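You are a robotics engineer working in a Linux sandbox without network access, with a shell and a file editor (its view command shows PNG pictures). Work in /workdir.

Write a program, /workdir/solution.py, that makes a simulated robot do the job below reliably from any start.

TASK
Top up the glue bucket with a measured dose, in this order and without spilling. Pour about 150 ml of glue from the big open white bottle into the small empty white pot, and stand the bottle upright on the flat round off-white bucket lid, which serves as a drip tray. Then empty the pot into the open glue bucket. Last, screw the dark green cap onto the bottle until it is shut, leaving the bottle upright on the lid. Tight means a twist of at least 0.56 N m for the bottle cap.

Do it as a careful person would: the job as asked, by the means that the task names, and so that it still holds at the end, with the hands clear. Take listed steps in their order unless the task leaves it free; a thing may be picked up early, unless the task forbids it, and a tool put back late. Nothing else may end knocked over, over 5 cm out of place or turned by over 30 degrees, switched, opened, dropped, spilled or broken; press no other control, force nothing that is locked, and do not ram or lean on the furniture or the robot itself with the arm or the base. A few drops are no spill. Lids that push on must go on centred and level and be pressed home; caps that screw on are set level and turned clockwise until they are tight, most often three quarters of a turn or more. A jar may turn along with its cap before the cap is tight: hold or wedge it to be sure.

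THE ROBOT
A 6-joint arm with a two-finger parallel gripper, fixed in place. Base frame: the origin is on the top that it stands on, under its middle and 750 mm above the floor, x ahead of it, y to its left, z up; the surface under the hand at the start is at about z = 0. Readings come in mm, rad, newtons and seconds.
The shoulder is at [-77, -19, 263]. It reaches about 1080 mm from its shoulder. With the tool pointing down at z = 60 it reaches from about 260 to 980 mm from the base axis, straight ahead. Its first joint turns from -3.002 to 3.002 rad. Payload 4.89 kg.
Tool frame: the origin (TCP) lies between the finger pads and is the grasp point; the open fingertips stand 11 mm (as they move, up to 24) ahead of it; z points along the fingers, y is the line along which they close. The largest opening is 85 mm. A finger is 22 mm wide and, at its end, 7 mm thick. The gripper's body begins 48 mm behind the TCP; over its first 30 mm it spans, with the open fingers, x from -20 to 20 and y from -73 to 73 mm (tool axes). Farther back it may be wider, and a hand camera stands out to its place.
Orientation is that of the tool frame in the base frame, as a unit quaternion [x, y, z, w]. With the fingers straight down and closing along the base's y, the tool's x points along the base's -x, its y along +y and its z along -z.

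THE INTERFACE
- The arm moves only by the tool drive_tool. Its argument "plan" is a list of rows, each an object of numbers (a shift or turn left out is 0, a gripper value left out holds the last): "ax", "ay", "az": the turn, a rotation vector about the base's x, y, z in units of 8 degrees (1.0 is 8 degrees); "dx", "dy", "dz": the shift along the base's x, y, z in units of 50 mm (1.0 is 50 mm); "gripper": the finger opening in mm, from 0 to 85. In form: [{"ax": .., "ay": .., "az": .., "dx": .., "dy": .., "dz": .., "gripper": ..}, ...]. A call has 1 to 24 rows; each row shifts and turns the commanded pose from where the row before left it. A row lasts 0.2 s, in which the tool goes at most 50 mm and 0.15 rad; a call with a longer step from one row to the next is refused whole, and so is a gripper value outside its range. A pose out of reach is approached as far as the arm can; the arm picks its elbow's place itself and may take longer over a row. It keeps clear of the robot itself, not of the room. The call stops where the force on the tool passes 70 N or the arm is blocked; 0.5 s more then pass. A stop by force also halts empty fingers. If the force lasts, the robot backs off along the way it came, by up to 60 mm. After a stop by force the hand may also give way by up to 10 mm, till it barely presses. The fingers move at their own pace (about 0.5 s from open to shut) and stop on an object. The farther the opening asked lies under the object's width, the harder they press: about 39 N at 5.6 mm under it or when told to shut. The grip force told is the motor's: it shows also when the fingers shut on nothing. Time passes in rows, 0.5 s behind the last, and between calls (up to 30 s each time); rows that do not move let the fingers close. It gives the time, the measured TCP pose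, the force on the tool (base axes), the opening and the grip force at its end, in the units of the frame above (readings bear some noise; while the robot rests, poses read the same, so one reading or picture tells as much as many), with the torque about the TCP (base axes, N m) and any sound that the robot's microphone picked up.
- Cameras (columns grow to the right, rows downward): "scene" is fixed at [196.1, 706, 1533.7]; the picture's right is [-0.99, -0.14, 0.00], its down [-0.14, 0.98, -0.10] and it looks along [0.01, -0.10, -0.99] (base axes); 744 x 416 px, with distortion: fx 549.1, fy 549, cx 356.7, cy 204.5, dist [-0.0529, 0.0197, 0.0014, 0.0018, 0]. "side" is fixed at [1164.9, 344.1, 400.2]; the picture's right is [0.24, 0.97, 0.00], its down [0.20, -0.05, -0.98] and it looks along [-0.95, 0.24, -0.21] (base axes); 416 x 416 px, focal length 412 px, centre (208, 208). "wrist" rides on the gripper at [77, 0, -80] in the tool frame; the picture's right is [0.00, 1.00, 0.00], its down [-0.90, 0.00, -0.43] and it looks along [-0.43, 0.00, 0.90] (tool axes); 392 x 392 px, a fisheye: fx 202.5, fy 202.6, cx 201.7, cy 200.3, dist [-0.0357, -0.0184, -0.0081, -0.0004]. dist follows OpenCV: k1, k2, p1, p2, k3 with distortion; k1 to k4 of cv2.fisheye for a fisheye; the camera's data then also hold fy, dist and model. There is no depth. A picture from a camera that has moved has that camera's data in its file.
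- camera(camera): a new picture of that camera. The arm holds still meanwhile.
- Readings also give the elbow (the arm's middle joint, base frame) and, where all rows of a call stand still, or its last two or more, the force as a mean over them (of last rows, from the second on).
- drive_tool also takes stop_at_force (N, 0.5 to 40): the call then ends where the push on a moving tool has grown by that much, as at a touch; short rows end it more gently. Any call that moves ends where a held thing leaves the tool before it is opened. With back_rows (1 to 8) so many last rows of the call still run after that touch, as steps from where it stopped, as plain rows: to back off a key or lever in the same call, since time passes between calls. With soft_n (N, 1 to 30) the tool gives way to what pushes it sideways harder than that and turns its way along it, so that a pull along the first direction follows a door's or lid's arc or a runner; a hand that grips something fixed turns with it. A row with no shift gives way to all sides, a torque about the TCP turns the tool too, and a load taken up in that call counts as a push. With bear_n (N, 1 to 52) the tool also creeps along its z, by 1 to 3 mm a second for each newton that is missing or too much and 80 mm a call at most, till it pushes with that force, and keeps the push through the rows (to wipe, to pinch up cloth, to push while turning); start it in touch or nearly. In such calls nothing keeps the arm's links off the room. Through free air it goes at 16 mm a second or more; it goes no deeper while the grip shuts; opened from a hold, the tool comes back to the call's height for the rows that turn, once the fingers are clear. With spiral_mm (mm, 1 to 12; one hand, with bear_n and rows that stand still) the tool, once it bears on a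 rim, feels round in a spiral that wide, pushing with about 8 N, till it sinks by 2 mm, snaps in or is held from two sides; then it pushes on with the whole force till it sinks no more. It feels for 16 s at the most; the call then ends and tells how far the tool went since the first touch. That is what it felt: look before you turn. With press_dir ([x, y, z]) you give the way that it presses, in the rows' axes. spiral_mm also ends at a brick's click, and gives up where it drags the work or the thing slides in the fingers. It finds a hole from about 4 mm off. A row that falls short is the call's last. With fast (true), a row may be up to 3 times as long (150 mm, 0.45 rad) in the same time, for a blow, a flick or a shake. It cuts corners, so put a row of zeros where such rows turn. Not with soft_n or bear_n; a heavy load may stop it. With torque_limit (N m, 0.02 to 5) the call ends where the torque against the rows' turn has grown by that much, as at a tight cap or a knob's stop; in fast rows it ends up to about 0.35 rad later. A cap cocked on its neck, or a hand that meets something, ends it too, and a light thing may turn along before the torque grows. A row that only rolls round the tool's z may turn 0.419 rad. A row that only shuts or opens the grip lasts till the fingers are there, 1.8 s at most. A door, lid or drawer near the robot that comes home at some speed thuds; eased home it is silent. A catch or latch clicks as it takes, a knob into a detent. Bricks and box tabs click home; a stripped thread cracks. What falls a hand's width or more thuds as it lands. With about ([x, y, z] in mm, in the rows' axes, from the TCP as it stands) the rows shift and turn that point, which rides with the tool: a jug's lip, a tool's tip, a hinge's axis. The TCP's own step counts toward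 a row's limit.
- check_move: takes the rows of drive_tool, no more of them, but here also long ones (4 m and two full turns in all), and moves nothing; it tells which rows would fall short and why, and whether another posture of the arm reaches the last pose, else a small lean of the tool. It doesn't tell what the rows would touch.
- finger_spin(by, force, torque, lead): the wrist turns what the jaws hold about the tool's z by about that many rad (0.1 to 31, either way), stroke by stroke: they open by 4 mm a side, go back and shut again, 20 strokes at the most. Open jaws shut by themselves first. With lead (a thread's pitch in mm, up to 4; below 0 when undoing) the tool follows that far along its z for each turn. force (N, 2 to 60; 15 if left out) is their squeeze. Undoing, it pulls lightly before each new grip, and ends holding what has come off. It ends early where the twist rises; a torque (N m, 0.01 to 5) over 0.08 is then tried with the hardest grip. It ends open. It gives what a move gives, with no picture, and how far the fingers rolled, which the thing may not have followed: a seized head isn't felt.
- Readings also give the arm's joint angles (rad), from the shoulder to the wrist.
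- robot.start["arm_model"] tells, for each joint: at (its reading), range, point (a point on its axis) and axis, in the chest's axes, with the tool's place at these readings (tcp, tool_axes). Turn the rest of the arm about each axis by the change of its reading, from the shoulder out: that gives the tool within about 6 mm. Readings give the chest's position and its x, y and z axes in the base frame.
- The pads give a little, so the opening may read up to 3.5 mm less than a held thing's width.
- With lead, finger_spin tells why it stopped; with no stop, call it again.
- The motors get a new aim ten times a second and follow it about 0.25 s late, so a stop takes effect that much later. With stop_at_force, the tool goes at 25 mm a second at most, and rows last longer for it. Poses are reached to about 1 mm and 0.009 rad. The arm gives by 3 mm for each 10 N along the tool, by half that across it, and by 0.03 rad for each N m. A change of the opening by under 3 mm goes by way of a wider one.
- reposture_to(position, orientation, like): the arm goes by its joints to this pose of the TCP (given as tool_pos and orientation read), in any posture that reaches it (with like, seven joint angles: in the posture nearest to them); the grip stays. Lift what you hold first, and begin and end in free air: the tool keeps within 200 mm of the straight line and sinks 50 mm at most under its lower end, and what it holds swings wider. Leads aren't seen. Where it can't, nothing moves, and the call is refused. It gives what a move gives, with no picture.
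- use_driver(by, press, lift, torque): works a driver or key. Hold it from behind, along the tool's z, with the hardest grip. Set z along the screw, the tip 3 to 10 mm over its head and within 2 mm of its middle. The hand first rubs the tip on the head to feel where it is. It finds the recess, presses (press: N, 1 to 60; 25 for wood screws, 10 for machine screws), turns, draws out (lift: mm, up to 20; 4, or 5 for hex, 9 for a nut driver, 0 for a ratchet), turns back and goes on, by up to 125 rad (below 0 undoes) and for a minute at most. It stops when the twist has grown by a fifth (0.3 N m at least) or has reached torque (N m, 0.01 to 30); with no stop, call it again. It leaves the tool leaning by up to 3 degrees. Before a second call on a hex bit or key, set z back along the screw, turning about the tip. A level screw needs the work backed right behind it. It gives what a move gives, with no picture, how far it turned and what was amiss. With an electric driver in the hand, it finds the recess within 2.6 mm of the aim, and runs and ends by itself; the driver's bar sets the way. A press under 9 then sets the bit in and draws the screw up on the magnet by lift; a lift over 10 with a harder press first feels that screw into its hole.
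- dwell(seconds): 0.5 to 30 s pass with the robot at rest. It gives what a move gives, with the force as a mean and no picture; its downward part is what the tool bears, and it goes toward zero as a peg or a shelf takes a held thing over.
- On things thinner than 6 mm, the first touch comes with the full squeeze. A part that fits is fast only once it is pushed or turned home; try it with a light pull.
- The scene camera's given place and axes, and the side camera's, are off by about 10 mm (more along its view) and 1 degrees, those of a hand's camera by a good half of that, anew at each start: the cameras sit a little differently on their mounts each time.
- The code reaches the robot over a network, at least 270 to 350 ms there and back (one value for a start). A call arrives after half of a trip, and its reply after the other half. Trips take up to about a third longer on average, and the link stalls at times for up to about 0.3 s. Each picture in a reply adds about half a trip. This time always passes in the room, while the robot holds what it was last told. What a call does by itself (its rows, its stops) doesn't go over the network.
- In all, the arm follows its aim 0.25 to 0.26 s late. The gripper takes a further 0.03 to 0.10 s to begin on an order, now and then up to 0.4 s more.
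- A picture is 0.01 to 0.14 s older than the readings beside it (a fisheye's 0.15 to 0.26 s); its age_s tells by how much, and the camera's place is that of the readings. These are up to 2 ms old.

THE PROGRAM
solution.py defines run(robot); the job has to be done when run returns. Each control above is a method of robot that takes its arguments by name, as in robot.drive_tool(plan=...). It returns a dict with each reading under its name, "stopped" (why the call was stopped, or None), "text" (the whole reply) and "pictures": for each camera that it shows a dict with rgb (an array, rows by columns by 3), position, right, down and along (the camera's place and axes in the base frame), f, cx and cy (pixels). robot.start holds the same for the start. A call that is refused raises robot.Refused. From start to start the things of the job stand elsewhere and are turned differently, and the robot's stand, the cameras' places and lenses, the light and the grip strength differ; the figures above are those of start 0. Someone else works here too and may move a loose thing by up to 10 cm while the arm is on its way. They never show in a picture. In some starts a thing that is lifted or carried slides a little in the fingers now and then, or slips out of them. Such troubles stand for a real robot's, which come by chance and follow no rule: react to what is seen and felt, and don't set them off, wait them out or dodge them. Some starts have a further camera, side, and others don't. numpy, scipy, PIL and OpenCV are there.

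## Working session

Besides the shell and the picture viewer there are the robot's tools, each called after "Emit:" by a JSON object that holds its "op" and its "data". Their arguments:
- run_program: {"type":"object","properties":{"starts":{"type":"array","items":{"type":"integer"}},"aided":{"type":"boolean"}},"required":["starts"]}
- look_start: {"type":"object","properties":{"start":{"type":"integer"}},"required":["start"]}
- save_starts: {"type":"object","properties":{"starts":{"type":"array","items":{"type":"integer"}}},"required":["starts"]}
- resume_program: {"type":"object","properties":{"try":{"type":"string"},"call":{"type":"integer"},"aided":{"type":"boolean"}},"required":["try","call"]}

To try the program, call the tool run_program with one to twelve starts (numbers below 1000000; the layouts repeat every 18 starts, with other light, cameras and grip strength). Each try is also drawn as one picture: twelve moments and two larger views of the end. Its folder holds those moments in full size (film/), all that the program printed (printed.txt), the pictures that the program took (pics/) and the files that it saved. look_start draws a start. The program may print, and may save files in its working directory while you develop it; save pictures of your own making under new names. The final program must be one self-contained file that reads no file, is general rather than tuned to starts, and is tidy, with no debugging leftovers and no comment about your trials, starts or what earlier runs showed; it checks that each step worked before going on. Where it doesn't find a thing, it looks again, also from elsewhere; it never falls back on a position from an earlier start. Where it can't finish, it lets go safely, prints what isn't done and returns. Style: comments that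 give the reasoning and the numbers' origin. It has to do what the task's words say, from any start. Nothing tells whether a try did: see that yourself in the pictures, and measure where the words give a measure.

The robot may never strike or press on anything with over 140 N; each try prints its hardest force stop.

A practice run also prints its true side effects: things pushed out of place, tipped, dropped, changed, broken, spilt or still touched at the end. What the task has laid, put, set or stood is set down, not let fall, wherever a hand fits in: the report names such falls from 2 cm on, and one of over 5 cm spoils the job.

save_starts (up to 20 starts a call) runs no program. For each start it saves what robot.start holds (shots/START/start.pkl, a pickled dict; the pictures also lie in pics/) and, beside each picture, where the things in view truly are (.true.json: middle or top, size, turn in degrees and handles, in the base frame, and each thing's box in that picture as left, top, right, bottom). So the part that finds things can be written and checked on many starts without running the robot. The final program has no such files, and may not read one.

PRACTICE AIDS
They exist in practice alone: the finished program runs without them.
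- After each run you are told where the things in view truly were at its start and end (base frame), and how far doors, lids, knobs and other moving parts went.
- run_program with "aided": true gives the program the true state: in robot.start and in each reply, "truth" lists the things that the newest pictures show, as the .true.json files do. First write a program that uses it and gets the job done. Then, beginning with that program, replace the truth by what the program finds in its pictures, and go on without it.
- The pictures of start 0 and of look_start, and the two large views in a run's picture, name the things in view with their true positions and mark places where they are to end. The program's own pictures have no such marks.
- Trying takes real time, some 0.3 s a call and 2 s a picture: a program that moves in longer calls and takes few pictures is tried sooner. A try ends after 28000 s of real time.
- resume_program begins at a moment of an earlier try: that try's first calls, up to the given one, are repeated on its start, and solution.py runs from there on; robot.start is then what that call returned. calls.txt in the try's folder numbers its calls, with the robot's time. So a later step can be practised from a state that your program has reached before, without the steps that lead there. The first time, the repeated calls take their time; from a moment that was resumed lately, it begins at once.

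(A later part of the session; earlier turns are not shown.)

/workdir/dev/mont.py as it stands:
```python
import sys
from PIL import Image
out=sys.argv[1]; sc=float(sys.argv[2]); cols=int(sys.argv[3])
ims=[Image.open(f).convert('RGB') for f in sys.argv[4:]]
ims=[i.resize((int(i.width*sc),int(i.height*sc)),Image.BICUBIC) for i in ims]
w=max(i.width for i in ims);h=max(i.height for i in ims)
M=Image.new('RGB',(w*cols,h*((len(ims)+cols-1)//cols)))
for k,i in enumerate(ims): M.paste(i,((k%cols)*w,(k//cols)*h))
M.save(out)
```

```bash
cd /workdir; grep -v "spot\|truth" runs/036_start2/printed.txt | cut -c1-210 | sed 's/  */ /g' | head -150
```

```text
# 4 travel_to<survey 11 p [248.8 569.2 540.1] F [-0.9 0. -0.1] T [ 0.02 -0.04 -0.04] w 85.3 q6 2.36 
# 7 travel_to<survey 13 p [251. 568.3 539.8] F [-0.5 -0.4 0.3] T [0.03 0.06 0.03] w 85.3 q6 0.78 
# 11 travel_to<survey 13 p [249. 569.1 539.8] F [0.1 0.7 0.1] T [ 0. 0.02 -0.05] w 85.3 q6 -0.78 
# 15 travel_to<survey 13 p [249.1 569.5 540.2] F [ 0.2 -0.2 -0.1] T [-0.01 0. -0.04] w 85.3 q6 -2.36 
# 20 travel_to<travel<survey 8 p [266.9 376.4 480.2] F [-0.1 1. 1.5] T [0.07 0. 0.02] w 85.3 q6 -1.80 
# 28 travel_to<travel<survey 25 p [327.3 342.3 478.9] F [-0.6 -0.1 -0.4] T [ 0. 0.03 -0.01] w 85.3 q6 1.18 
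# 34 travel_to<travel<approach 14 p [412. 734.5 160.5] F [-0.1 -0.4 0.9] T [-0.02 -0.05 0. ] w 36.1 q6 1.38 
# 37 go<settle<approach 3 p [384.5 762.5 120.9] F [-0.1 -0.4 0.2] T [-0.02 -0.01 -0.04] w 36.1 q6 1.45 
# 38 go<settle<approach 1 p [386.7 763.6 121.2] F [ 0.3 -0.4 -0.2] T [-0.05 0.01 -0.01] w 36.1 q6 1.45 
# 39 go<settle<approach 1 p [386.7 763.7 121.2] F [-0.1 -0.2 -0.2] T [ 0.01 0.01 -0.02] w 36.1 q6 1.45 
# 40 go<settle<approach 1 p [385.5 763. 120.1] F [ 0.7 0.4 -0.5] T [-0.02 0.02 0.01] w 36.1 q6 1.45 
# 43 touch<grasp<take 4 {'stop_at_force': 6} p [358.2 790.7 81.9] F [ 0.5 0. -0.2] T [ 0.02 0.03 -0.02] w 36.1 q6 1.52 
# 44 go<settle<grasp 1 p [358.4 790.6 82.1] F [0.2 0. 0.3] T [0. 0.02 0. ] w 36.1 q6 1.52 
# 45 go<settle<grasp 1 p [358.6 791.6 81.8] F [0.2 0.4 0. ] T [0. 0. 0.03] w 36.1 q6 1.52 
# 47 grip<grasp<take 1 p [358.7 791.5 82. ] F [-0.3 0.1 0.7] T [-0.01 -0.02 -0.03] w 8.6 q6 1.52 
# 54 carry<fetch_pot<fill_pot 26 p [111. 506.6 100.6] F [0.1 0. 0.1] T [-0.02 0.01 0. ] w 7.2 q6 0.09 
# 56 touch<set_down<fetch_pot 10 {'stop_at_force': 4} p [111.3 507.1 87.8] F [0.3 0.7 1.7] T [ 0.02 0.04 -0.02] w 7.2 q6 0.09 STOP stopped in row 7: the force on the tool changed by as much as was asked; the 
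# 57 go<set_down<fetch_pot 1 p [110.7 507.5 87.8] F [ 1.1 -0.4 2.9] T [0.06 0.01 0. ] w 7.2 q6 0.09 
# 58 grip<release<set_down 1 p [110.5 506.4 86.6] F [0.2 0. 0.6] T [-0.01 -0.01 0.01] w 35.9 q6 0.09 
# 60 go<release<set_down 5 p [166.2 561.3 164. ] F [-0.1 -0.3 0. ] T [0. 0.01 0.01] w 35.9 q6 0.07 
Looking for the pot from elsewhere.
# 64 travel_to<travel<seek 13 p [109.1 539. 289. ] F [ 0.4 -0.1 -0.2] T [ 0.02 -0.04 0. ] w 84.7 q6 1.25 
# 69 travel_to<travel<approach 16 p [145.1 783.4 288.4] F [ 0. 0. -0.6] T [ 0.01 -0.02 0.04] w 84.7 q6 2.89 
# 72 go<settle<approach 3 p [139.8 830.8 259.7] F [-0.1 0.2 -0.1] T [ 0.01 -0.01 0. ] w 84.7 q6 2.91 
# 73 go<settle<approach 1 p [141.2 831.2 260.6] F [-0.8 -0.4 -0.2] T [ 0.03 -0.01 0.04] w 84.7 q6 2.91 
# 75 go<approach<take 2 p [146.5 782.6 287.9] F [0.3 1.4 0.1] T [-0.01 0.02 0.01] w 84.7 q6 2.88 
Looking for the bottle from elsewhere.
# 79 travel_to<travel<seek 16 p [162.8 782. 437.1] F [-0.2 0. -1.4] T [ 0.01 0. -0.02] w 84.7 q6 1.35 
Trouble while trying to pour 150 ml into the pot: the bottle isn't where it was.
# 85 travel_to<travel<approach 16 p [146. 782.3 288.8] F [ 0.5 -0.2 -0.1] T [-0.03 0.01 0. ] w 84.7 q6 2.88 
# 88 go<settle<approach 3 p [140.9 830.7 260.9] F [-0.7 0. -0.1] T [-0.03 0.02 -0.01] w 84.7 q6 2.90 
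# 89 go<settle<approach 1 p [140.8 831.8 259.6] F [0.1 0. 0.1] T [ 0.03 0.02 -0.04] w 84.7 q6 2.91 
# 90 go<approach<take 2 p [145.4 784.2 286.8] F [-0.8 -0.4 0. ] T [0. 0.03 0.01] w 84.7 q6 2.89 
Looking for the bottle from elsewhere.
# 95 travel_to<travel<seek 16 p [163.2 780.3 438.7] F [-0.5 0.1 -0.2] T [ 0.02 -0.02 0.01] w 84.7 q6 1.35 
Trouble while trying to pour 150 ml into the pot: the bottle isn't where it was.
# 100 travel_to<travel<approach 16 p [143.2 784.5 287.6] F [ 0. -0.5 -0.2] T [ 0.06 -0.01 -0.03] w 84.7 q6 2.89 
# 104 go<settle<approach 3 p [139. 831.6 259.2] F [ 0.8 -0.3 0. ] T [-0.01 -0.02 -0.02] w 84.7 q6 2.91 
# 104 go<settle<approach 1 p [141.4 832. 260.2] F [0. 0.6 0.2] T [-0.03 0.02 0.01] w 84.7 q6 2.91 
# 106 go<settle<approach 1 p [141.4 832. 260.2] F [ 0.3 -1. 0.2] T [ 0.02 -0.01 -0.01] w 84.7 q6 2.91 
# 107 go<settle<approach 1 p [141.2 831. 259.4] F [ 0. -0.3 -0.1] T [ 0.02 -0.03 0.03] w 84.7 q6 2.91 
# 110 touch<grasp<take 4 {'stop_at_force': 6} p [136.9 878.4 232. ] F [-0.8 -0.5 1.3] T [ 0. -0.01 0.01] w 84.7 q6 2.92 
# 111 go<settle<grasp 1 p [137. 878.3 232. ] F [ 0.2 -0.1 0.2] T [-0.03 -0.01 -0.01] w 84.7 q6 2.92 
# 112 go<settle<grasp 1 p [137.2 879.2 232.5] F [-0.3 -0.5 0.6] T [-0.02 0. 0.01] w 84.7 q6 2.92 
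# 114 grip<grasp<take 1 p [137.1 879.1 232.5] F [-0. 0. 0.3] T [-0.04 0.04 0.02] w 39.0 q6 2.92 
# 120 carry<fill_pot 25 p [211. 473.2 260.5] F [ 0.3 0.3 -10.9] T [0.01 0.01 0.03] w 36.3 q6 0.55 
# 125 carry<fill_pot 15 p [255.7 332.7 453.4] F [ 0.3 -0.1 -10.3] T [0.03 0. 0.07] w 36.3 q6 0.58 
# 129 touch<fill_pot 6 {'stop_at_force': 6} p [256.5 332.6 373. ] F [ -0.1 -0.9 -11.1] T [-0.04 -0.02 0.02] w 36.3 q6 0.59 
# 130 go<settle<fill_pot 1 p [256.6 333.1 372.8] F [ -0.4 -0.3 -11.6] T [0.01 0.04 0.04] w 36.3 q6 0.59 
# 131 go<settle<fill_pot 1 p [256.8 332.3 372.5] F [ 0. 0. -11.1] T [ 0.02 -0.04 0.01] w 36.3 q6 0.59 
# 148 rest 16 [ 0.04 0.02 -11.42] [ 0. 0.03 -0.01] 36.3
# TIP peak 89.37 brink 84.90 poured 0.0
# 150 go<tip_bottle<tip_bottle 3 p [242. 346.4 372.5] F [ 0.2 0. -10.8] T [-0.06 -0.08 0.02] w 36.3 q6 0.64 
# 153 tip_bottle<tip_bottle<dose 12 p [141.9 447.7 356.7] F [ 3.6 -4.4 -6.7] T [-0.16 -0.02 0.08] w 36.3 q6 1.75 
# 159 tip_bottle<tip_bottle<dose 24 p [ 89.1 502.4 278.8] F [ 1.1 -0.6 -2.5] T [-0.03 0.12 0.03] w 36.3 q6 2.19 
# 164 tip_bottle<tip_bottle<dose 22 p [243. 346.9 373. ] F [ 1. -0.9 -10.6] T [ 0. -0.01 0.01] w 36.3 q6 0.64 
# 165 go<dose<fill_pot 3 p [256.6 332.3 372.6] F [ 0.7 0.4 -11.3] T [-0.01 -0.02 -0.04] w 36.3 q6 0.59 
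# 167 rest 1 [ -0.11 0.06 -10.64] [-0.02 0.02 -0.03] 36.3
# 180 rest 12 [ -0.05 0.04 -10.44] [0.02 0.01 0.02] 36.3
# TIP peak 91.51 brink 86.14 poured 72.4
# 182 go<tip_bottle<tip_bottle 3 p [242.8 345.7 372.7] F [ 0.1 -0.2 -10.5] T [0.03 0.03 0.01] w 36.3 q6 0.63 
# 185 tip_bottle<tip_bottle<dose 12 p [141.9 447.9 356.3] F [ 3.8 -4.2 -6.8] T [-0.11 -0.03 0.08] w 36.3 q6 1.75 
# 191 tip_bottle<tip_bottle<dose 24 p [ 87.2 505. 272.7] F [ 1. -1.2 -1.9] T [0.02 0.15 0.04] w 36.3 q6 2.22 
# 196 tip_bottle<tip_bottle<dose 22 p [242.2 345.8 372.9] F [ 0.2 0.5 -9.2] T [-0.06 -0.1 -0.05] w 36.3 q6 0.65 
# 197 go<dose<fill_pot 3 p [256. 331.3 373.3] F [-0.6 -0.5 -8.3] T [ 0.03 0. -0.04] w 36.3 q6 0.60 
# 199 rest 1 [ 0.19 0.03 -9.23] [0. 0. 0.03] 36.3
# 212 rest 12 [-0.02 0. -9.18] [ 0.03 -0.01 -0.01] 36.3
Poured 165 ml.
# 216 back_out<stand_bottle 18 p [209.9 473.2 259.7] F [ 0.1 0.1 -9.5] T [ 0. -0.08 0.04] w 36.3 q6 0.56 
# 220 carry<stand_bottle 10 p [280.1 618.5 260. ] F [ 0.5 -0.4 -8.8] T [-0.04 -0.04 -0.01] w 36.3 q6 0.59 
# 222 touch<set_down<stand_bottle 12 {'stop_at_force': 4} p [280.4 618.9 259.8] F [ 1.7 -0.2 -8.3] T [-0.02 -0.05 0. ] w 36.3 q6 0.60 STOP stopped in row 2: the force on the tool changed by as much as was ask
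# 224 go<set_down<stand_bottle 1 p [280.9 618.7 259.8] F [-0.8 -0.4 -4.3] T [-0.05 0.01 0. ] w 36.3 q6 0.59 
# 225 grip<release<set_down 1 p [281.1 618.9 260.2] F [ 0. 0. -1.3] T [ 0. 0.02 -0.04] w 85.4 q6 0.59 
# 227 go<release<set_down 5 p [374.3 600.9 314.4] F [ 0.4 -0.5 -0.6] T [ 0. -0.01 -0.04] w 85.4 q6 0.50 
# 237 travel_to<travel<approach 25 p [ 36.6 628.5 159.7] F [ 0.3 -0.9 0.1] T [ 0. -0.04 0.02] w 36.0 q6 -0.73 
# 240 go<settle<approach 3 p [ 66.6 595.2 121.2] F [-0.2 -1.5 -0.9] T [-0.03 -0.01 -0.04] w 36.0 q6 -0.77 
# 241 go<settle<approach 1 p [ 66.3 595.5 120. ] F [ 0.7 -0.4 0. ] T [ 0.03 0. -0.02] w 36.0 q6 -0.76 
# 242 go<settle<approach 1 p [ 66.4 595.6 120.1] F [-0.4 -0.4 -0.1] T [ 0.01 -0.02 -0.03] w 36.0 q6 -0.76 
# 243 go<settle<approach 1 p [ 66.6 595.5 121.3] F [ 0.5 -0.6 0.3] T [0.02 0. 0. ] w 36.0 q6 -0.77 
# 246 touch<grasp<take 4 {'stop_at_force': 6} p [ 93.2 567.1 82.2] F [-0.2 -0.2 0.4] T [0.02 0.02 0.01] w 36.0 q6 -0.81 
# 247 go<settle<grasp 1 p [ 93. 567.3 82.4] F [-0.1 -0. -0.1] T [-0.01 -0.01 -0.02] w 36.0 q6 -0.81 
# 248 go<settle<grasp 1 p [ 94. 567. 81.] F [0.5 0.1 0.2] T [0.05 0.03 0.01] w 36.0 q6 -0.82 
# 250 grip<grasp<take 1 p [ 94.1 567.1 80.9] F [-0.1 0.1 0.3] T [-0.01 -0.05 -0.01] w 8.8 q6 -0.81 
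# 251 carry<empty_pot 1 p [ 94.2 566.9 100.4] F [-0.4 0.8 -1.7] T [ 0.09 -0.04 -0.02] w 8.8 q6 -0.81 
# 256 carry<empty_pot 17 p [253.7 385.3 302.8] F [-0.9 0.7 -1.9] T [ 0.12 -0.03 -0.02] w 7.3 q6 -1.39 
# 257 go<settle<empty_pot 1 p [254.2 385.3 302.3] F [-0.1 0.2 -2.4] T [ 0.11 -0.08 0. ] w 7.3 q6 -1.39 
# 258 go<settle<empty_pot 1 p [254.5 386.3 303.2] F [-0.1 0.4 -2.5] T [ 0.12 -0.02 0.02] w 7.3 q6 -1.38 
# 263 carry<empty_pot 24 p [312. 353.4 284.6] F [-1.3 -0.5 -0.4] T [ 0.01 0. -0.01] w 7.1 q6 -2.83 
# 269 rest 5 [ 0.07 -0.05 -0.31] [-0.01 0. -0.05] 7.1
# 275 rest 5 [ 0.12 -0.03 -0.38] [ 0.01 -0.02 0.01] 7.1
# 285 back_out<empty_pot 42 p [ 94.7 567.9 100.8] F [-0.3 1.1 0.1] T [ 0.01 -0.03 0.01] w 7.0 q6 -0.80 
# 287 touch<set_down<empty_pot 10 {'stop_at_force': 4} p [ 94.3 568.1 84.4] F [0.5 0.1 1.1] T [ 0.03 0.03 -0.03] w 7.3 q6 -0.81 STOP stopped in row 8: the force on the tool changed by as much as was asked; th
# 288 go<set_down<empty_pot 1 p [ 94.1 567.4 84.3] F [ 0.5 -0.1 2.3] T [-0.07 0.07 0.01] w 6.6 q6 -0.81 
# 290 grip<release<set_down 1 p [ 94.2 567.4 83.2] F [0.3 0.2 0.7] T [-0.02 -0.02 0.01] w 36.0 q6 -0.81 
# 291 go<release<set_down 5 p [ 38.9 623.7 160.3] F [-0.3 0.8 -0.5] T [-0.04 0.02 -0.02] w 36.0 q6 -0.73 
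Looking for the pot from elsewhere.
# 295 travel_to<travel<seek 13 p [ 27.7 530.5 290.5] F [-1.2 0.1 -0.5] T [-0.01 0.01 0. ] w 85.6 q6 -1.76 
# 304 travel_to<travel<approach 31 p [ 0.1 827.5 133.1] F [0.4 0.1 0.4] T [0.01 0.04 0. ] w 70.3 q6 1.65 
# 307 go<settle<approach 3 p [ 0.2 828.6 78.9] F [0.9 0.4 0. ] T [ 0.01 0. -0.01] w 70.3 q6 1.65 
# 308 go<settle<approach 1 p [ 1.4 829.2 78.5] F [ 0.5 -0.5 1.2] T [0. 0. 0.01] w 70.3 q6 1.64 
# 310 go<settle<approach 1 p [ 1.4 829.3 78.6] F [-0.3 0.1 1. ] T [ 0.05 -0.01 0.04] w 70.3 q6 1.64 
# 310 go<settle<approach 1 p [ 1.8 828.3 79.1] F [ 0. -0.1 0.3] T [-0.02 -0.02 -0.02] w 70.3 q6 1.64 
# 314 touch<grasp<take 4 {'stop_at_force': 6} p [ 1.7 829.5 24.3] F [0.1 0.8 0.5] T [ 0. -0.02 0.02] w 70.3 q6 1.64 
# 315 go<settle<grasp 1 p [ 1.7 829.4 24.4] F [ 0.1 -0.1 -0.2] T [-0.02 -0.01 -0.05] w 70.3 q6 1.64 
# 316 go<settle<grasp 1 p [ 1.5 828.5 23.2] F [-0.7 -1. 0.5] T [ 0.03 -0.01 -0.02] w 70.3 q6 1.65 
# 317 grip<grasp<take 1 p [ 1.5 828.6 23.5] F [0. 0.1 0.2] T [0.01 0.01 0. ] w 43.9 q6 1.65 
# 320 carry<put_cap_on<close_bottle 33 p [ 35.4 695.6 42. ] F [ 0.4 -0.8 0.4] T [-0.03 -0.01 0.03] w 0.0 q6 1.08 STOP stopped in row 11: the held thing left the tool; the commanded pose is now the measured 
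Trouble while trying to screw the cap on tight: stopped in row 11: the held thing left the tool; the commanded pose is now the measured one.
# 323 grip<release<let_go 1 p [ 35.2 695.6 41.9] F [-0. -0.1 -0.3] T [-0.01 0. -0.01] w 70.7 q6 1.08 
# 325 go<release<let_go 5 p [ 35.5 696. 151.9] F [ 0.7 0.4 -0.3] T [-0.03 -0.01 0.01] w 70.7 q6 1.08 
# 328 travel_to<travel<approach 11 p [ 35.4 696. 134. ] F [ 0.2 -1. 0.3] T [-0.01 0.01 0.02] w 70.7 q6 0.71 
# 331 go<approach<take 1 p [ 35.4 695.8 134.2] F [-0.3 -0.2 -0.2] T [-0.02 0. 0.02] w 70.7 q6 0.71 
Trouble while trying to screw the cap on tight: the cap isn't where it was.
# 335 travel_to<travel<approach 13 p [-55.3 790.1 132.7] F [ 0.2 -1.1 0.4] T [-0.01 0. 0.01] w 70.7 q6 1.36 
# 338 go<settle<approach 3 p [-55.5 790. 79.7] F [ 0.4 0.3 -0.2] T [-0.01 0.03 -0.03] w 70.7 q6 1.36 
# 339 go<settle<approach 1 p [-55.5 790.1 78.4] F [-0.5 -1.1 0.8] T [ 0. -0.02 -0.02] w 70.7 q6 1.36 
# 341 go<settle<approach 1 p [-54.5 789.8 78.2] F [-0.4 -0.3 -0.4] T [-0.04 0.04 -0.03] w 70.7 q6 1.36 
# 342 go<settle<approach 1 p [-55.2 790.2 79. ] F [ 0. 1.2 -0.1] T [ 0. -0.02 0. ] w 70.7 q6 1.37 
# 345 touch<grasp<take 4 {'stop_at_force': 6} p [-54.8 790.5 23.1] F [-0.3 -0.3 -0.4] T [0.01 0. 0.02] w 70.7 q6 1.37 
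# 346 go<settle<grasp 1 p [-54.8 790.4 23.1] F [-0. -0.1 -0.3] T [ 0.01 -0.01 0.01] w 70.7 q6 1.37 
# 347 go<settle<grasp 1 p [-55.1 790.6 24.2] F [-0.3 0.9 -0.3] T [0.02 0. 0. ] w 70.7 q6 1.36 
# 349 grip<grasp<take 1 p [-55.1 790.4 24.5] F [-0.1 -0. 0.6] T [ 0. 0.04 -0.02] w 43.0 q6 1.36 
# 357 carry<put_cap_on<close_bottle 33 p [313.1 606.1 303.9] F [ 0.5 -0.4 -1.3] T [ 0.02 0.01 -0.02] w 42.4 q6 1.31 
# 358 carry<glide<measure 1 p [312.8 606.3 303.8] F [-0. -0.2 -0.1] T [ 0.02 -0.03 0.04] w 42.4 q6 1.31 
Trouble while trying to screw the cap on tight: the bottle isn't to be seen under the hand.
# 364 back_out<let_go<let_go 19 p [157.6 625.8 52.6] F [-0.4 -0.3 0.2] T [ 0.03 0.01 -0.01] w 42.4 q6 1.01 
# 367 touch<set_down<let_go 12 {'stop_at_force': 4} p [157. 624.7 24.9] F [-0.1 0.5 1. ] T [-0.01 -0.02 0.02] w 42.4 q6 1.01 STOP stopped in row 11: the force on the tool changed by as much as was asked; t
# 368 go<set_down<let_go 1 p [157. 624.7 24.8] F [-1.2 -1.2 4.3] T [-0.02 0.01 0.04] w 42.4 q6 1.01 
# 370 grip<release<set_down 1 p [157. 624.7 24.8] F [ 0.1 -0.2 0.1] T [0. 0.04 0. ] w 70.6 q6 1.01 
# 372 go<release<set_down 5 p [158.4 625.1 132.9] F [-1.2 -0.7 -1.7] T [0. 0.01 0.02] w 70.6 q6 1.01 
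# 375 travel_to<travel<approach 13 p [156.3 625. 134. ] F [-0.2 0.5 -0.2] T [ 0.01 -0.01 0. ] w 70.6 q6 1.37 
# 378 go<settle<approach 3 p [156.1 624.3 79.4] F [ 0.1 0.7 -0.5] T [-0.01 -0.01 0. ] w 70.6 q6 1.37 
# 379 go<settle<approach 1 p [157.4 623.5 79.5] F [ 0. -0.2 0.1] T [ 0.01 0.04 -0.02] w 70.6 q6 1.37 
# 381 go<settle<approach 1 p [158.6 623.5 79.4] F [-0.5 -0.8 0.2] T [0.03 0.02 0.02] w 70.6 q6 1.36 
# 382 go<settle<approach 1 p [157.4 623.7 78.4] F [ 0.2 -0.2 0.2] T [-0.03 -0.02 -0.01] w 70.6 q6 1.37 
# 385 touch<grasp<take 4 {'stop_at_force': 6} p [157.3 623.1 23.6] F [-0.7 0.4 1. ] T [0.04 0.02 0. ] w 70.6 q6 1.37 
# 386 go<settle<grasp 1 p [157.3 623.1 23.8] F [-0.2 -0.3 -0.1] T [ 0. 0.02 -0.01] w 70.6 q6 1.37 
# 387 go<settle<grasp 1 p [158.4 624. 23.8] F [ 0. -0.6 0.2] T [0.01 0. 0.04] w 70.6 q6 1.36 
# 388 grip<grasp<take 1 p [158.2 623.9 24. ] F [-0.2 -0.3 0.5] T [0. 0.01 0.02] w 43.3 q6 1.36 
# 393 carry<put_cap_on<close_bottle 19 p [314.1 606.8 301.8] F [0.7 0.2 0.3] T [-0.01 0.01 -0.01] w 43.3 q6 1.31 
# 394 carry<glide<measure 1 p [313.8 606.9 301.8] F [-0.1 0.2 -0.2] T [-0.02 -0.01 -0.02] w 43.3 q6 1.31 
Trouble while trying to screw the cap on tight: the bottle isn't to be seen under the hand.
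# 400 back_out<let_go<let_go 20 p [158.6 623.8 54.3] F [-0.1 -0.4 0. ] T [-0.01 -0.04 0.02] w 42.6 q6 1.36 
# 404 touch<set_down<let_go 13 {'stop_at_force': 4} p [158.4 623.9 24.5] F [-0.5 -0.8 0.9] T [0.03 0.05 0. ] w 42.6 q6 1.36 STOP stopped in row 12: the force on the tool changed by as much as was asked; the 
# 405 go<set_down<let_go 1 p [158.4 623.9 24.4] F [-0.1 -0.8 1.6] T [ 0. 0.02 -0.02] w 42.6 q6 1.37 
# 406 grip<release<set_down 1 p [158.5 624.1 22.9] F [ 0.1 -0. 1.1] T [-0.01 -0.03 -0.01] w 70.9 q6 1.37 
# 408 go<release<set_down 5 p [158.2 623.5 132.4] F [-0.8 -0.3 -0.2] T [-0.01 -0.01 -0.01] w 70.9 q6 1.37 
# 411 travel_to<travel<approach 11 p [158. 623.3 134.1] F [-0.4 0.8 0.1] T [ 0.01 0.03 -0.01] w 70.9 q6 1.37 
# 414 go<settle<approach 3 p [158.1 622.3 79.6] F [-0.1 0.5 0.5] T [ 0.04 -0.01 -0.02] w 70.9 q6 1.37 
# 415 go<settle<approach 1 p [156.5 622.5 79.4] F [ 0.4 -0.7 -0.2] T [0.02 0.01 0.01] w 70.9 q6 1.37 
```

View /workdir/runs/036_start2/film.png

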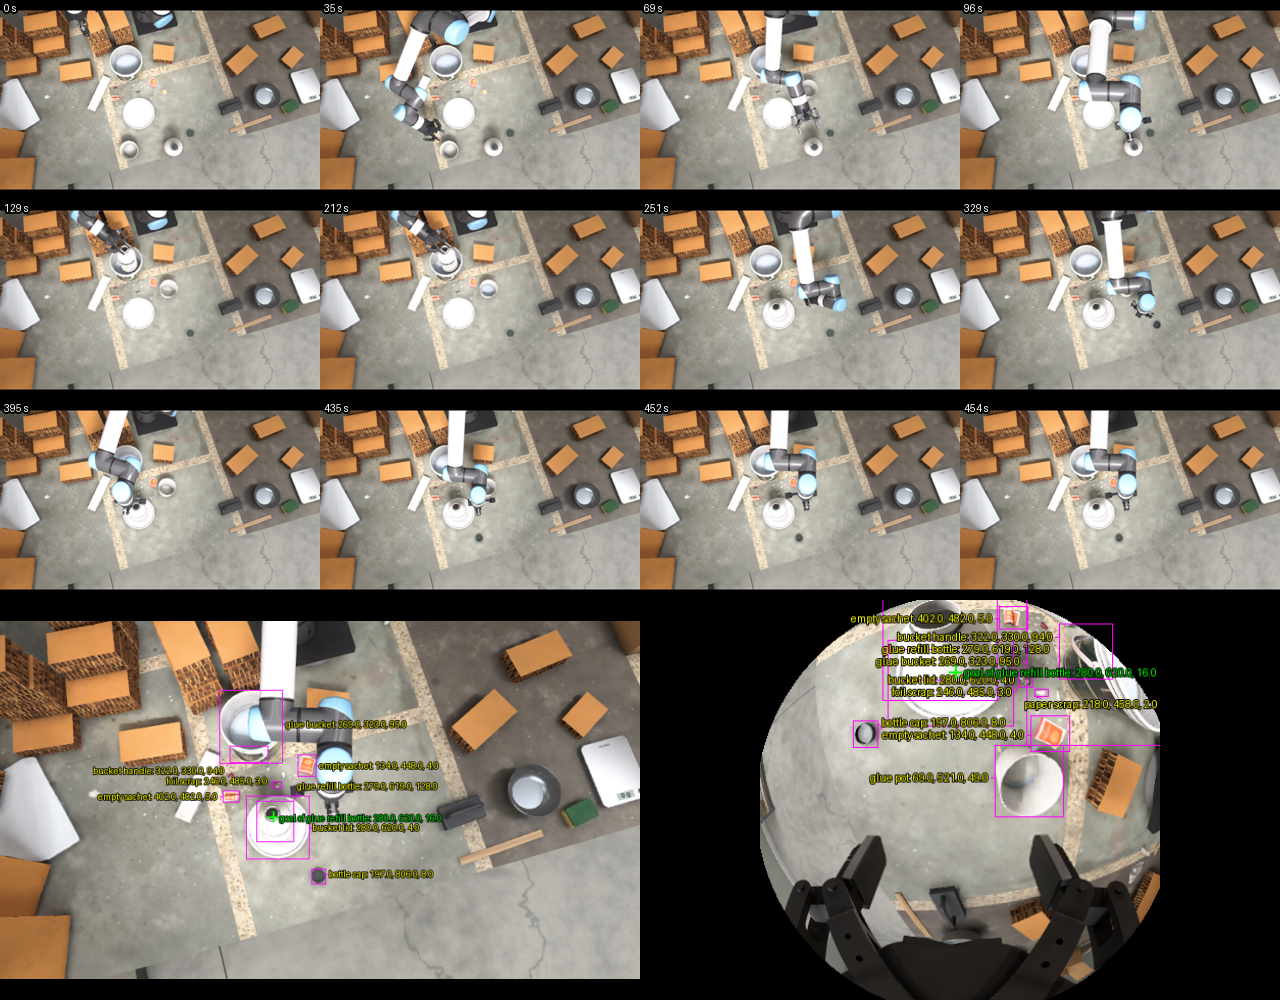

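```bash
cd /workdir; awk '/^# 5[6-9] |^# 6[0-9] /{f=1} f' runs/036_start2/printed.txt | grep -B1 -A1 "spot\(.*\) no " | grep -v "scene\|^--" | cut -c1-170 | sed 's/  */ /g' | head -70; echo; grep -A14 "^# 415 go" runs/036_start2/printed.txt | cut -c1-330
```

```text
# 60 go<release<set_down 5 p [166.2 561.3 164. ] F [-0.1 -0.3 0. ] T [0. 0.01 0.01] w 35.9 q6 0.07 
# spot pot fish [ 59.3 532.6 0. ] d [-14.2 -6.1] sh 0.32 r 54.3 no T[62.0, 532.0, 48.0] y35.0 t4
Looking for the pot from elsewhere.
# spot cap fish [104.2 816.7 0. ] d [103.4 -11.6] sh 0.40 r 20.2 no T[0.0, 830.0, 8.0] y-180.0 t0
# 73 go<settle<approach 1 p [141.2 831.2 260.6] F [-0.8 -0.4 -0.2] T [ 0.03 -0.01 0.04] w 84.7 q6 2.91 
# spot bottle fish [137.1 883.6 0. ] d [0.4 4.8] sh 0.38 r 19.0 no T[137.0, 880.0, 119.0] y99.0 t0
# 75 go<approach<take 2 p [146.5 782.6 287.9] F [0.3 1.4 0.1] T [-0.01 0.02 0.01] w 84.7 q6 2.88 
# spot cap fish [106. 814.6 0. ] d [105.2 -13.7] sh 0.43 r 21.3 no T[0.0, 830.0, 8.0] y-180.0 t0
# spot cap fish [104.6 815.7 0. ] d [103.8 -12.6] sh 0.34 r 21.2 no T[0.0, 830.0, 8.0] y-180.0 t0
# 120 carry<fill_pot 25 p [211. 473.2 260.5] F [ 0.3 0.3 -10.9] T [0.01 0.01 0.03] w 36.3 q6 0.55 
# spot pot fish [ 58.3 532.8 0. ] d [-2.5 0.6] sh 0.60 r 53.4 no T[63.0, 532.0, 48.0] y35.0 t4
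# 291 go<release<set_down 5 p [ 38.9 623.7 160.3] F [-0.3 0.8 -0.5] T [-0.04 0.02 -0.02] w 36.0 q6 -0.73 
# spot pot fish [ 68.3 518.2 0. ] d [ 5.3 -12.1] sh 0.40 r 55.0 no T[69.0, 521.0, 49.0] y39.0 t4
Looking for the pot from elsewhere.
# spot cap fish [ 0.9 829.1 0. ] d [0.1 0.8] sh 0.94 r 22.0 ok T[0.0, 830.0, 8.0] y-180.0 t0
# spot cap fish [-55.5 790.6 0. ] d [-90.9 95.1] sh 0.78 r 20.7 ok T[-55.0, 791.0, 8.0] y-68.0 t180
# spot cap fish [-55.4 790.1 0. ] d [ 0.1 -0.5] sh 0.88 r 21.0 ok T[-55.0, 791.0, 8.0] y-68.0 t180
# 375 travel_to<travel<approach 13 p [156.3 625. 134. ] F [-0.2 0.5 -0.2] T [ 0.01 -0.01 0. ] w 70.6 q6 1.37 
# spot lid fish [284.6 618.8 0. ] d [ 4.3 -0.6] sh 0.40 r 104.3 no T[280.0, 620.0, 4.0] y-180.0 t0
# spot pot fish [ 69.9 513.4 0. ] d [ 3.3 -6.6] sh 0.34 r 51.9 no T[69.0, 521.0, 49.0] y39.0 t4
# spot cap fish [157.1 623.7 0. ] d [ 0.3 -0.9] sh 0.80 r 21.1 ok T[157.0, 625.0, 8.0] y-66.0 t180
# 411 travel_to<travel<approach 11 p [158. 623.3 134.1] F [-0.4 0.8 0.1] T [ 0.01 0.03 -0.01] w 70.9 q6 1.37 
# spot lid fish [283.7 618.7 0. ] d [ 3.3 -0.7] sh 0.36 r 103.5 no T[280.0, 620.0, 4.0] y-180.0 t0
# spot pot fish [ 63.1 513. 0. ] d [-3.4 -6.9] sh 0.39 r 57.7 no T[69.0, 521.0, 49.0] y39.0 t4
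# spot cap fish [156.9 622.5 0. ] d [-1.4 -1.5] sh 0.69 r 21.0 ok T[157.0, 624.0, 8.0] y-59.0 t180
# 434 travel_to<travel<approach 9 p [157.8 623. 134.1] F [ 0.6 0.2 -0.5] T [-0.01 0.01 -0.02] w 70.3 q6 1.37 
# spot lid fish [283.5 619.2 0. ] d [ 3.2 -0.2] sh 0.37 r 103.3 no T[280.0, 620.0, 4.0] y-180.0 t0
# 437 go<approach<take 1 p [158.1 623. 133.8] F [-0.1 0. 0.2] T [0. 0.01 0.01] w 70.3 q6 1.37 
# 440 travel_to<travel<seek 10 p [192. 617.2 216.4] F [ 0.2 -0.2 -0.5] T [ 0. -0.02 0.01] w 85.0 q6 1.30 
# spot cap fish [243.2 500.4 0. ] d [ 84.9 -122.1] sh 0.50 r 21.3 no T[197.0, 806.0, 8.0] y-59.0 t180
# 448 travel_to<travel<seek 30 p [123.9 628.7 215.6] F [ 0. 0.9 -1.1] T [ 0. -0.02 0. ] w 85.0 q6 -1.73 
# spot cap fish [244.2 518.9 0. ] d [ 85.9 -103.7] sh 0.36 r 20.4 no T[197.0, 806.0, 8.0] y-59.0 t180
# 451 travel_to<travel<seek 5 p [123.3 626.9 306.3] F [-0.3 0.2 -0.1] T [ 0. -0.03 0. ] w 85.0 q6 -1.73 

# 415 go<settle<approach 1  p [156.5 622.5  79.4] F [ 0.4 -0.7 -0.2] T [0.02 0.01 0.01] w 70.9 q6 1.37 
#      spot cap fish [157.5 622.6   0. ] d [0.6 0.1] sh 0.64 r 21.1 ok T[157.0, 624.0, 8.0] y-59.0 t180
# 416 go<settle<approach 1  p [156.6 622.5  78.9] F [-0.4  0.  -0.5] T [ 0.01 -0.01  0.  ] w 70.9 q6 1.37 
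# 417 go<settle<approach 1  p [157.5 623.3  78.8] F [0.5 0.5 0.5] T [-0.01  0.03  0.01] w 70.9 q6 1.37 
# 420 touch<grasp<take 4 {'stop_at_force': 6} p [157.4 622.3  23.5] F [0.4 0.5 0.6] T [-0.01 -0.01  0.01] w 70.9 q6 1.37 
# 421 go<settle<grasp 1  p [157.4 622.3  23.6] F [ 0.1 -0.   0.1] T [0.01 0.01 0.02] w 70.9 q6 1.37 
# 422 go<settle<grasp 1  p [157.4 622.3  23.6] F [-0.1 -0.5 -0.7] T [0.01 0.01 0.02] w 70.9 q6 1.37 
# 424 grip<grasp<take 1  p [157.3 622.2  23.9] F [ 0.1 -0.1  0.5] T [0.01 0.   0.02] w 43.3 q6 1.37 
# 427 carry<put_cap_on<close_bottle 15  p [158.1 622.5 266. ] F [ 0.4  0.  -0.5] T [-0.02  0.02  0.03] w 0.0 q6 1.37 STOP stopped in row 10: the held thing left the tool; the commanded pose is now the measured on
Trouble while trying to screw the cap on tight: stopped in row 10: the held thing left the tool; the commanded pose is now the measured one.
#    truth {'bottle': 'T[279.0, 619.0, 128.0] y-174.0 t0', 'pot': 'T[69.0, 521.0, 49.0] y39.0 t4', 'lid': 'T[280.0, 620.0, 4.0] y-180.0 t0', 'bucket': 'T[269.0, 323.0, 95.0] y-172.0 t0', 'cap': 'T[197.0, 806.0, 8.0] y-59.0 t180'}
#    truth {'bottle': 'T[279.0, 619.0, 128.0] y-174.0 t0', 'pot': 'T[69.0, 521.0, 49.0] y39.0 t4', 'lid': 'T[280.0, 620.0, 4.0] y-180.0 t0', 'bucket': 'T[269.0, 323.0, 95.0] y-172.0 t0', 'cap': 'T[197.0, 806.0, 8.0] y-59.0 t180'}
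# 430 grip<release<let_go 1  p [158.1 622.3 264.7] F [-0.1  0.   0.1] T [0.02 0.01 0.03] w 70.3 q6 1.37 
# 431 go<release<let_go 5  p [156.9 622.  374.3] F [ 0.  -0.2 -0.5] T [0.02 0.02 0.04] w 70.3 q6 1.37 
# 434 travel_to<travel<approach 9  p [157.8 623.  134.1] F [ 0.6  0.2 -0.5] T [-0.01  0.01 -0.02] w 70.3 q6 1.37 
```

```bash
cd /workdir; grep  "TIP\|Poured\|Trouble\|Looking\| rest " runs/036_start5/printed.txt | cut -c1-170; grep -n "camera" runs/036_start2/calls.txt | tr '\n' ';' | cut -c1-2500; ls runs/036_start2/pics/*.png | xargs -n1 basename | tr '\n' ' '
```

```text
# 122 rest 16 [ -0.02   0.01 -11.51] [0.03 0.06 0.01] 37.3
# TIP peak 89.37 brink 84.90 poured 0.0
# 142 rest 1 [  0.14  -0.07 -10.24] [ 0.   -0.01 -0.02] 37.0
# 154 rest 12 [  0.06  -0.05 -10.17] [ 0.01 -0.02  0.01] 37.0
# TIP peak 89.75 brink 84.95 poured 99.0
# 174 rest 1 [-0.29  0.05 -9.09] [0.   0.   0.04] 36.3
# 186 rest 12 [ 0.04 -0.02 -9.26] [ 0.03 -0.04 -0.02] 36.3
Poured 166 ml.
# 249 rest 5 [ 0.04  0.03 -0.46] [ 0.   -0.02  0.01] 6.2
# 254 rest 5 [ 0.01  0.07 -0.39] [0.03 0.   0.01] 6.2
# 260 rest 5 [-0.08  0.1  -0.26] [ 0.01  0.03 -0.02] 6.2
Looking for the pot from elsewhere.
Looking for the cap from elsewhere.
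Trouble while trying to screw the cap on tight: the cap isn't where it was.
Looking for the cap from elsewhere.
Trouble while trying to screw the cap on tight: the cap isn't where it was.
Looking for the cap from elsewhere.
Trouble while trying to screw the cap on tight: the cap isn't where it was.
Looking for the cap from elsewhere.
Trouble while trying to screw the cap on tight: the cap isn't where it was.
Looking for the cap from elsewhere.
Trouble while trying to screw the cap on tight: the cap isn't where it was.
Looking for the cap from elsewhere.
Trouble while trying to screw the cap on tight: the cap isn't where it was.
Looking for the cap from elsewhere.
Trouble while trying to screw the cap on tight: the cap isn't where it was.
2:2 3.8 s camera;4:4 7.7 s camera;6:6 11.5 s camera;8:8 15.3 s camera;9:9 17.8 s camera;11:11 20.7 s camera;14:14 27.9 s camera;16:16 34.1 s camera;17:17 34.5 s camera;18:18 35.2 s camera;21:21 38.2 s camera;34:34 60.3 s camera;36:36 64.3 s camera;38:38 69.3 s camera;39:39 69.8 s camera;40:40 70.5 s camera;43:43 73.4 s camera;46:46 79.1 s camera;47:47 79.6 s camera;48:48 80.0 s camera;50:50 85.0 s camera;51:51 85.5 s camera;52:52 86.1 s camera;55:55 89.0 s camera;58:58 94.9 s camera;59:59 95.4 s camera;60:60 95.9 s camera;62:62 100.8 s camera;63:63 101.2 s camera;64:64 101.9 s camera;67:67 104.9 s camera;76:76 120.5 s camera;77:77 121.0 s camera;83:83 148.3 s camera;91:91 180.3 s camera;100:100 216.7 s camera;101:101 217.1 s camera;103:103 220.6 s camera;104:104 221.2 s camera;109:109 227.5 s camera;110:110 227.9 s camera;111:111 228.4 s camera;114:114 236.9 s camera;115:115 237.4 s camera;116:116 238.0 s camera;119:119 241.0 s camera;127:127 250.9 s camera;128:128 251.3 s camera;141:141 291.7 s camera;143:143 295.7 s camera;146:146 304.4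 s camera;147:147 304.9 s camera;148:148 305.5 s camera;151:151 308.4 s camera;159:159 320.7 s camera;160:160 321.1 s camera;164:164 328.2 s camera;165:165 328.7 s camera;166:166 329.5 s camera;168:168 331.0 s camera;169:169 331.4 s camera;171:171 335.7 s camera;172:172 336.2 s camera;173:173 336.8 s camera;176:176 339.7 s camera;186:186 358.2 s camera;187:187 358.7 s camera;188:188 359.3 s camera;195:195 375.4 s camera;196:196 375.9 s camera;197:197 376.5 s camera;200:200 379.4 s camera;209:209 394.4 s camera;210:210 394.9 s camera;211:211 395.4 s camera;218:218 411.2 s camera;219:219 411.7 s camera;220:220 412.4 s camera;223:223 415.2 s camera;231:231 427.5 s camera;232:232 427.9 s camera;236:236 434.4 s camera;237:237 434.9 s camera;238:238 435.6 s camera;241:241 440.1 s camera;242:242 440.6 s camera;245:245 448.7 s camera;246:246 449.2 s camera;248:248 451.6 s camera;249:249 452.1 s camera;250:250 452.6 s camera;251:251 453.0 s camera;252:252 453.7 s camera;253:253 454.1 s camera;
000_scene.png 000_side.png 000_wrist.png 002_wrist.png 005_wrist.png 007_wrist.png 010_wrist.png 011_scene.png 013_wrist.png 017_wrist.png 020_wrist.png 021_scene.png 022_wrist.png 025_wrist.png 042_wrist.png 045_wrist.png 048_wrist.png 049_scene.png 050_wrist.png 053_wrist.png 057_wrist.png 058_wrist.png 059_scene.png 061_wrist.png 062_scene.png 063_wrist.png 066_wrist.png 070_wrist.png 071_wrist.png 072_scene.png 074_wrist.png 075_scene.png 076_wrist.png 079_wrist.png 091_wrist.png 092_scene.png 100_wrist.png 111_wrist.png 122_wrist.png 123_scene.png 125_wrist.png 126_scene.png 131_wrist.png 132_wrist.png 133_scene.png 136_wrist.png 137_scene.png 138_wrist.png 141_wrist.png 150_wrist.png 151_scene.png 166_wrist.png 168_wrist.png 172_wrist.png 173_scene.png 174_wrist.png 177_wrist.png 185_wrist.png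 186_scene.png 190_wrist.png 191_scene.png 192_wrist.png 194_wrist.png 195_scene.png 197_wrist.png 198_scene.png 199_wrist.png 202_wrist.png 213_wrist.png 214_wrist.png 215_scene.png 222_wrist.png 223_scene.png 224_wrist.png 227_wrist.png 236_wrist.png 237_wrist.png 238_scene.png 245_wrist.png 246_scene.png 247_wrist.png 250_wrist.png 258_wrist.png 259_scene.png 263_wrist.png 264_scene.png 265_wrist.png 268_wrist.png 269_scene.png 272_wrist.png 273_scene.png 275_wrist.png 276_scene.png 277_wrist.png 278_scene.png 279_wrist.png 280_scene.png 
```

```bash
cd /workdir/runs/036_start2/pics; python ../../../dev/mont.py /tmp/m.png 1.1 4 042_wrist.png 053_wrist.png 079_wrist.png 100_wrist.png 177_wrist.png 185_wrist.png 202_wrist.png 213_wrist.png; grep -B2 -A3 "carry<glide<measure" ../printed.txt | cut -c1-200
```

```text
# 349 grip<grasp<take 1  p [-55.1 790.4  24.5] F [-0.1 -0.   0.6] T [ 0.    0.04 -0.02] w 43.0 q6 1.36 
# 357 carry<put_cap_on<close_bottle 33  p [313.1 606.1 303.9] F [ 0.5 -0.4 -1.3] T [ 0.02  0.01 -0.02] w 42.4 q6 1.31 
# 358 carry<glide<measure 1  p [312.8 606.3 303.8] F [-0.  -0.2 -0.1] T [ 0.02 -0.03  0.04] w 42.4 q6 1.31 
Trouble while trying to screw the cap on tight: the bottle isn't to be seen under the hand.
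#    truth {'bottle': 'T[279.0, 619.0, 128.0] y-174.0 t0', 'pot': 'T[69.0, 521.0, 49.0] y39.0 t4', 'lid': 'T[280.0, 620.0, 4.0] y-180.0 t0', 'bucket': 'T[269.0, 323.0, 95.0] y-172.0 t0', 'cap': 'T[313
#    truth {'bottle': 'T[279.0, 619.0, 128.0] y-174.0 t0', 'pot': 'T[69.0, 521.0, 49.0] y39.0 t4', 'lid': 'T[280.0, 620.0, 4.0] y-180.0 t0', 'bucket': 'T[269.0, 323.0, 95.0] y-172.0 t0', 'cap': 'T[313
--
# 388 grip<grasp<take 1  p [158.2 623.9  24. ] F [-0.2 -0.3  0.5] T [0.   0.01 0.02] w 43.3 q6 1.36 
# 393 carry<put_cap_on<close_bottle 19  p [314.1 606.8 301.8] F [0.7 0.2 0.3] T [-0.01  0.01 -0.01] w 43.3 q6 1.31 
# 394 carry<glide<measure 1  p [313.8 606.9 301.8] F [-0.1  0.2 -0.2] T [-0.02 -0.01 -0.02] w 43.3 q6 1.31 
Trouble while trying to screw the cap on tight: the bottle isn't to be seen under the hand.
#    truth {'bottle': 'T[279.0, 619.0, 128.0] y-174.0 t0', 'pot': 'T[69.0, 521.0, 49.0] y39.0 t4', 'lid': 'T[280.0, 620.0, 4.0] y-180.0 t0', 'bucket': 'T[269.0, 323.0, 95.0] y-172.0 t0', 'cap': 'T[313
#    truth {'bottle': 'T[279.0, 619.0, 128.0] y-174.0 t0', 'pot': 'T[69.0, 521.0, 49.0] y39.0 t4', 'lid': 'T[280.0, 620.0, 4.0] y-180.0 t0', 'bucket': 'T[269.0, 323.0, 95.0] y-172.0 t0', 'cap': 'T[313
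```

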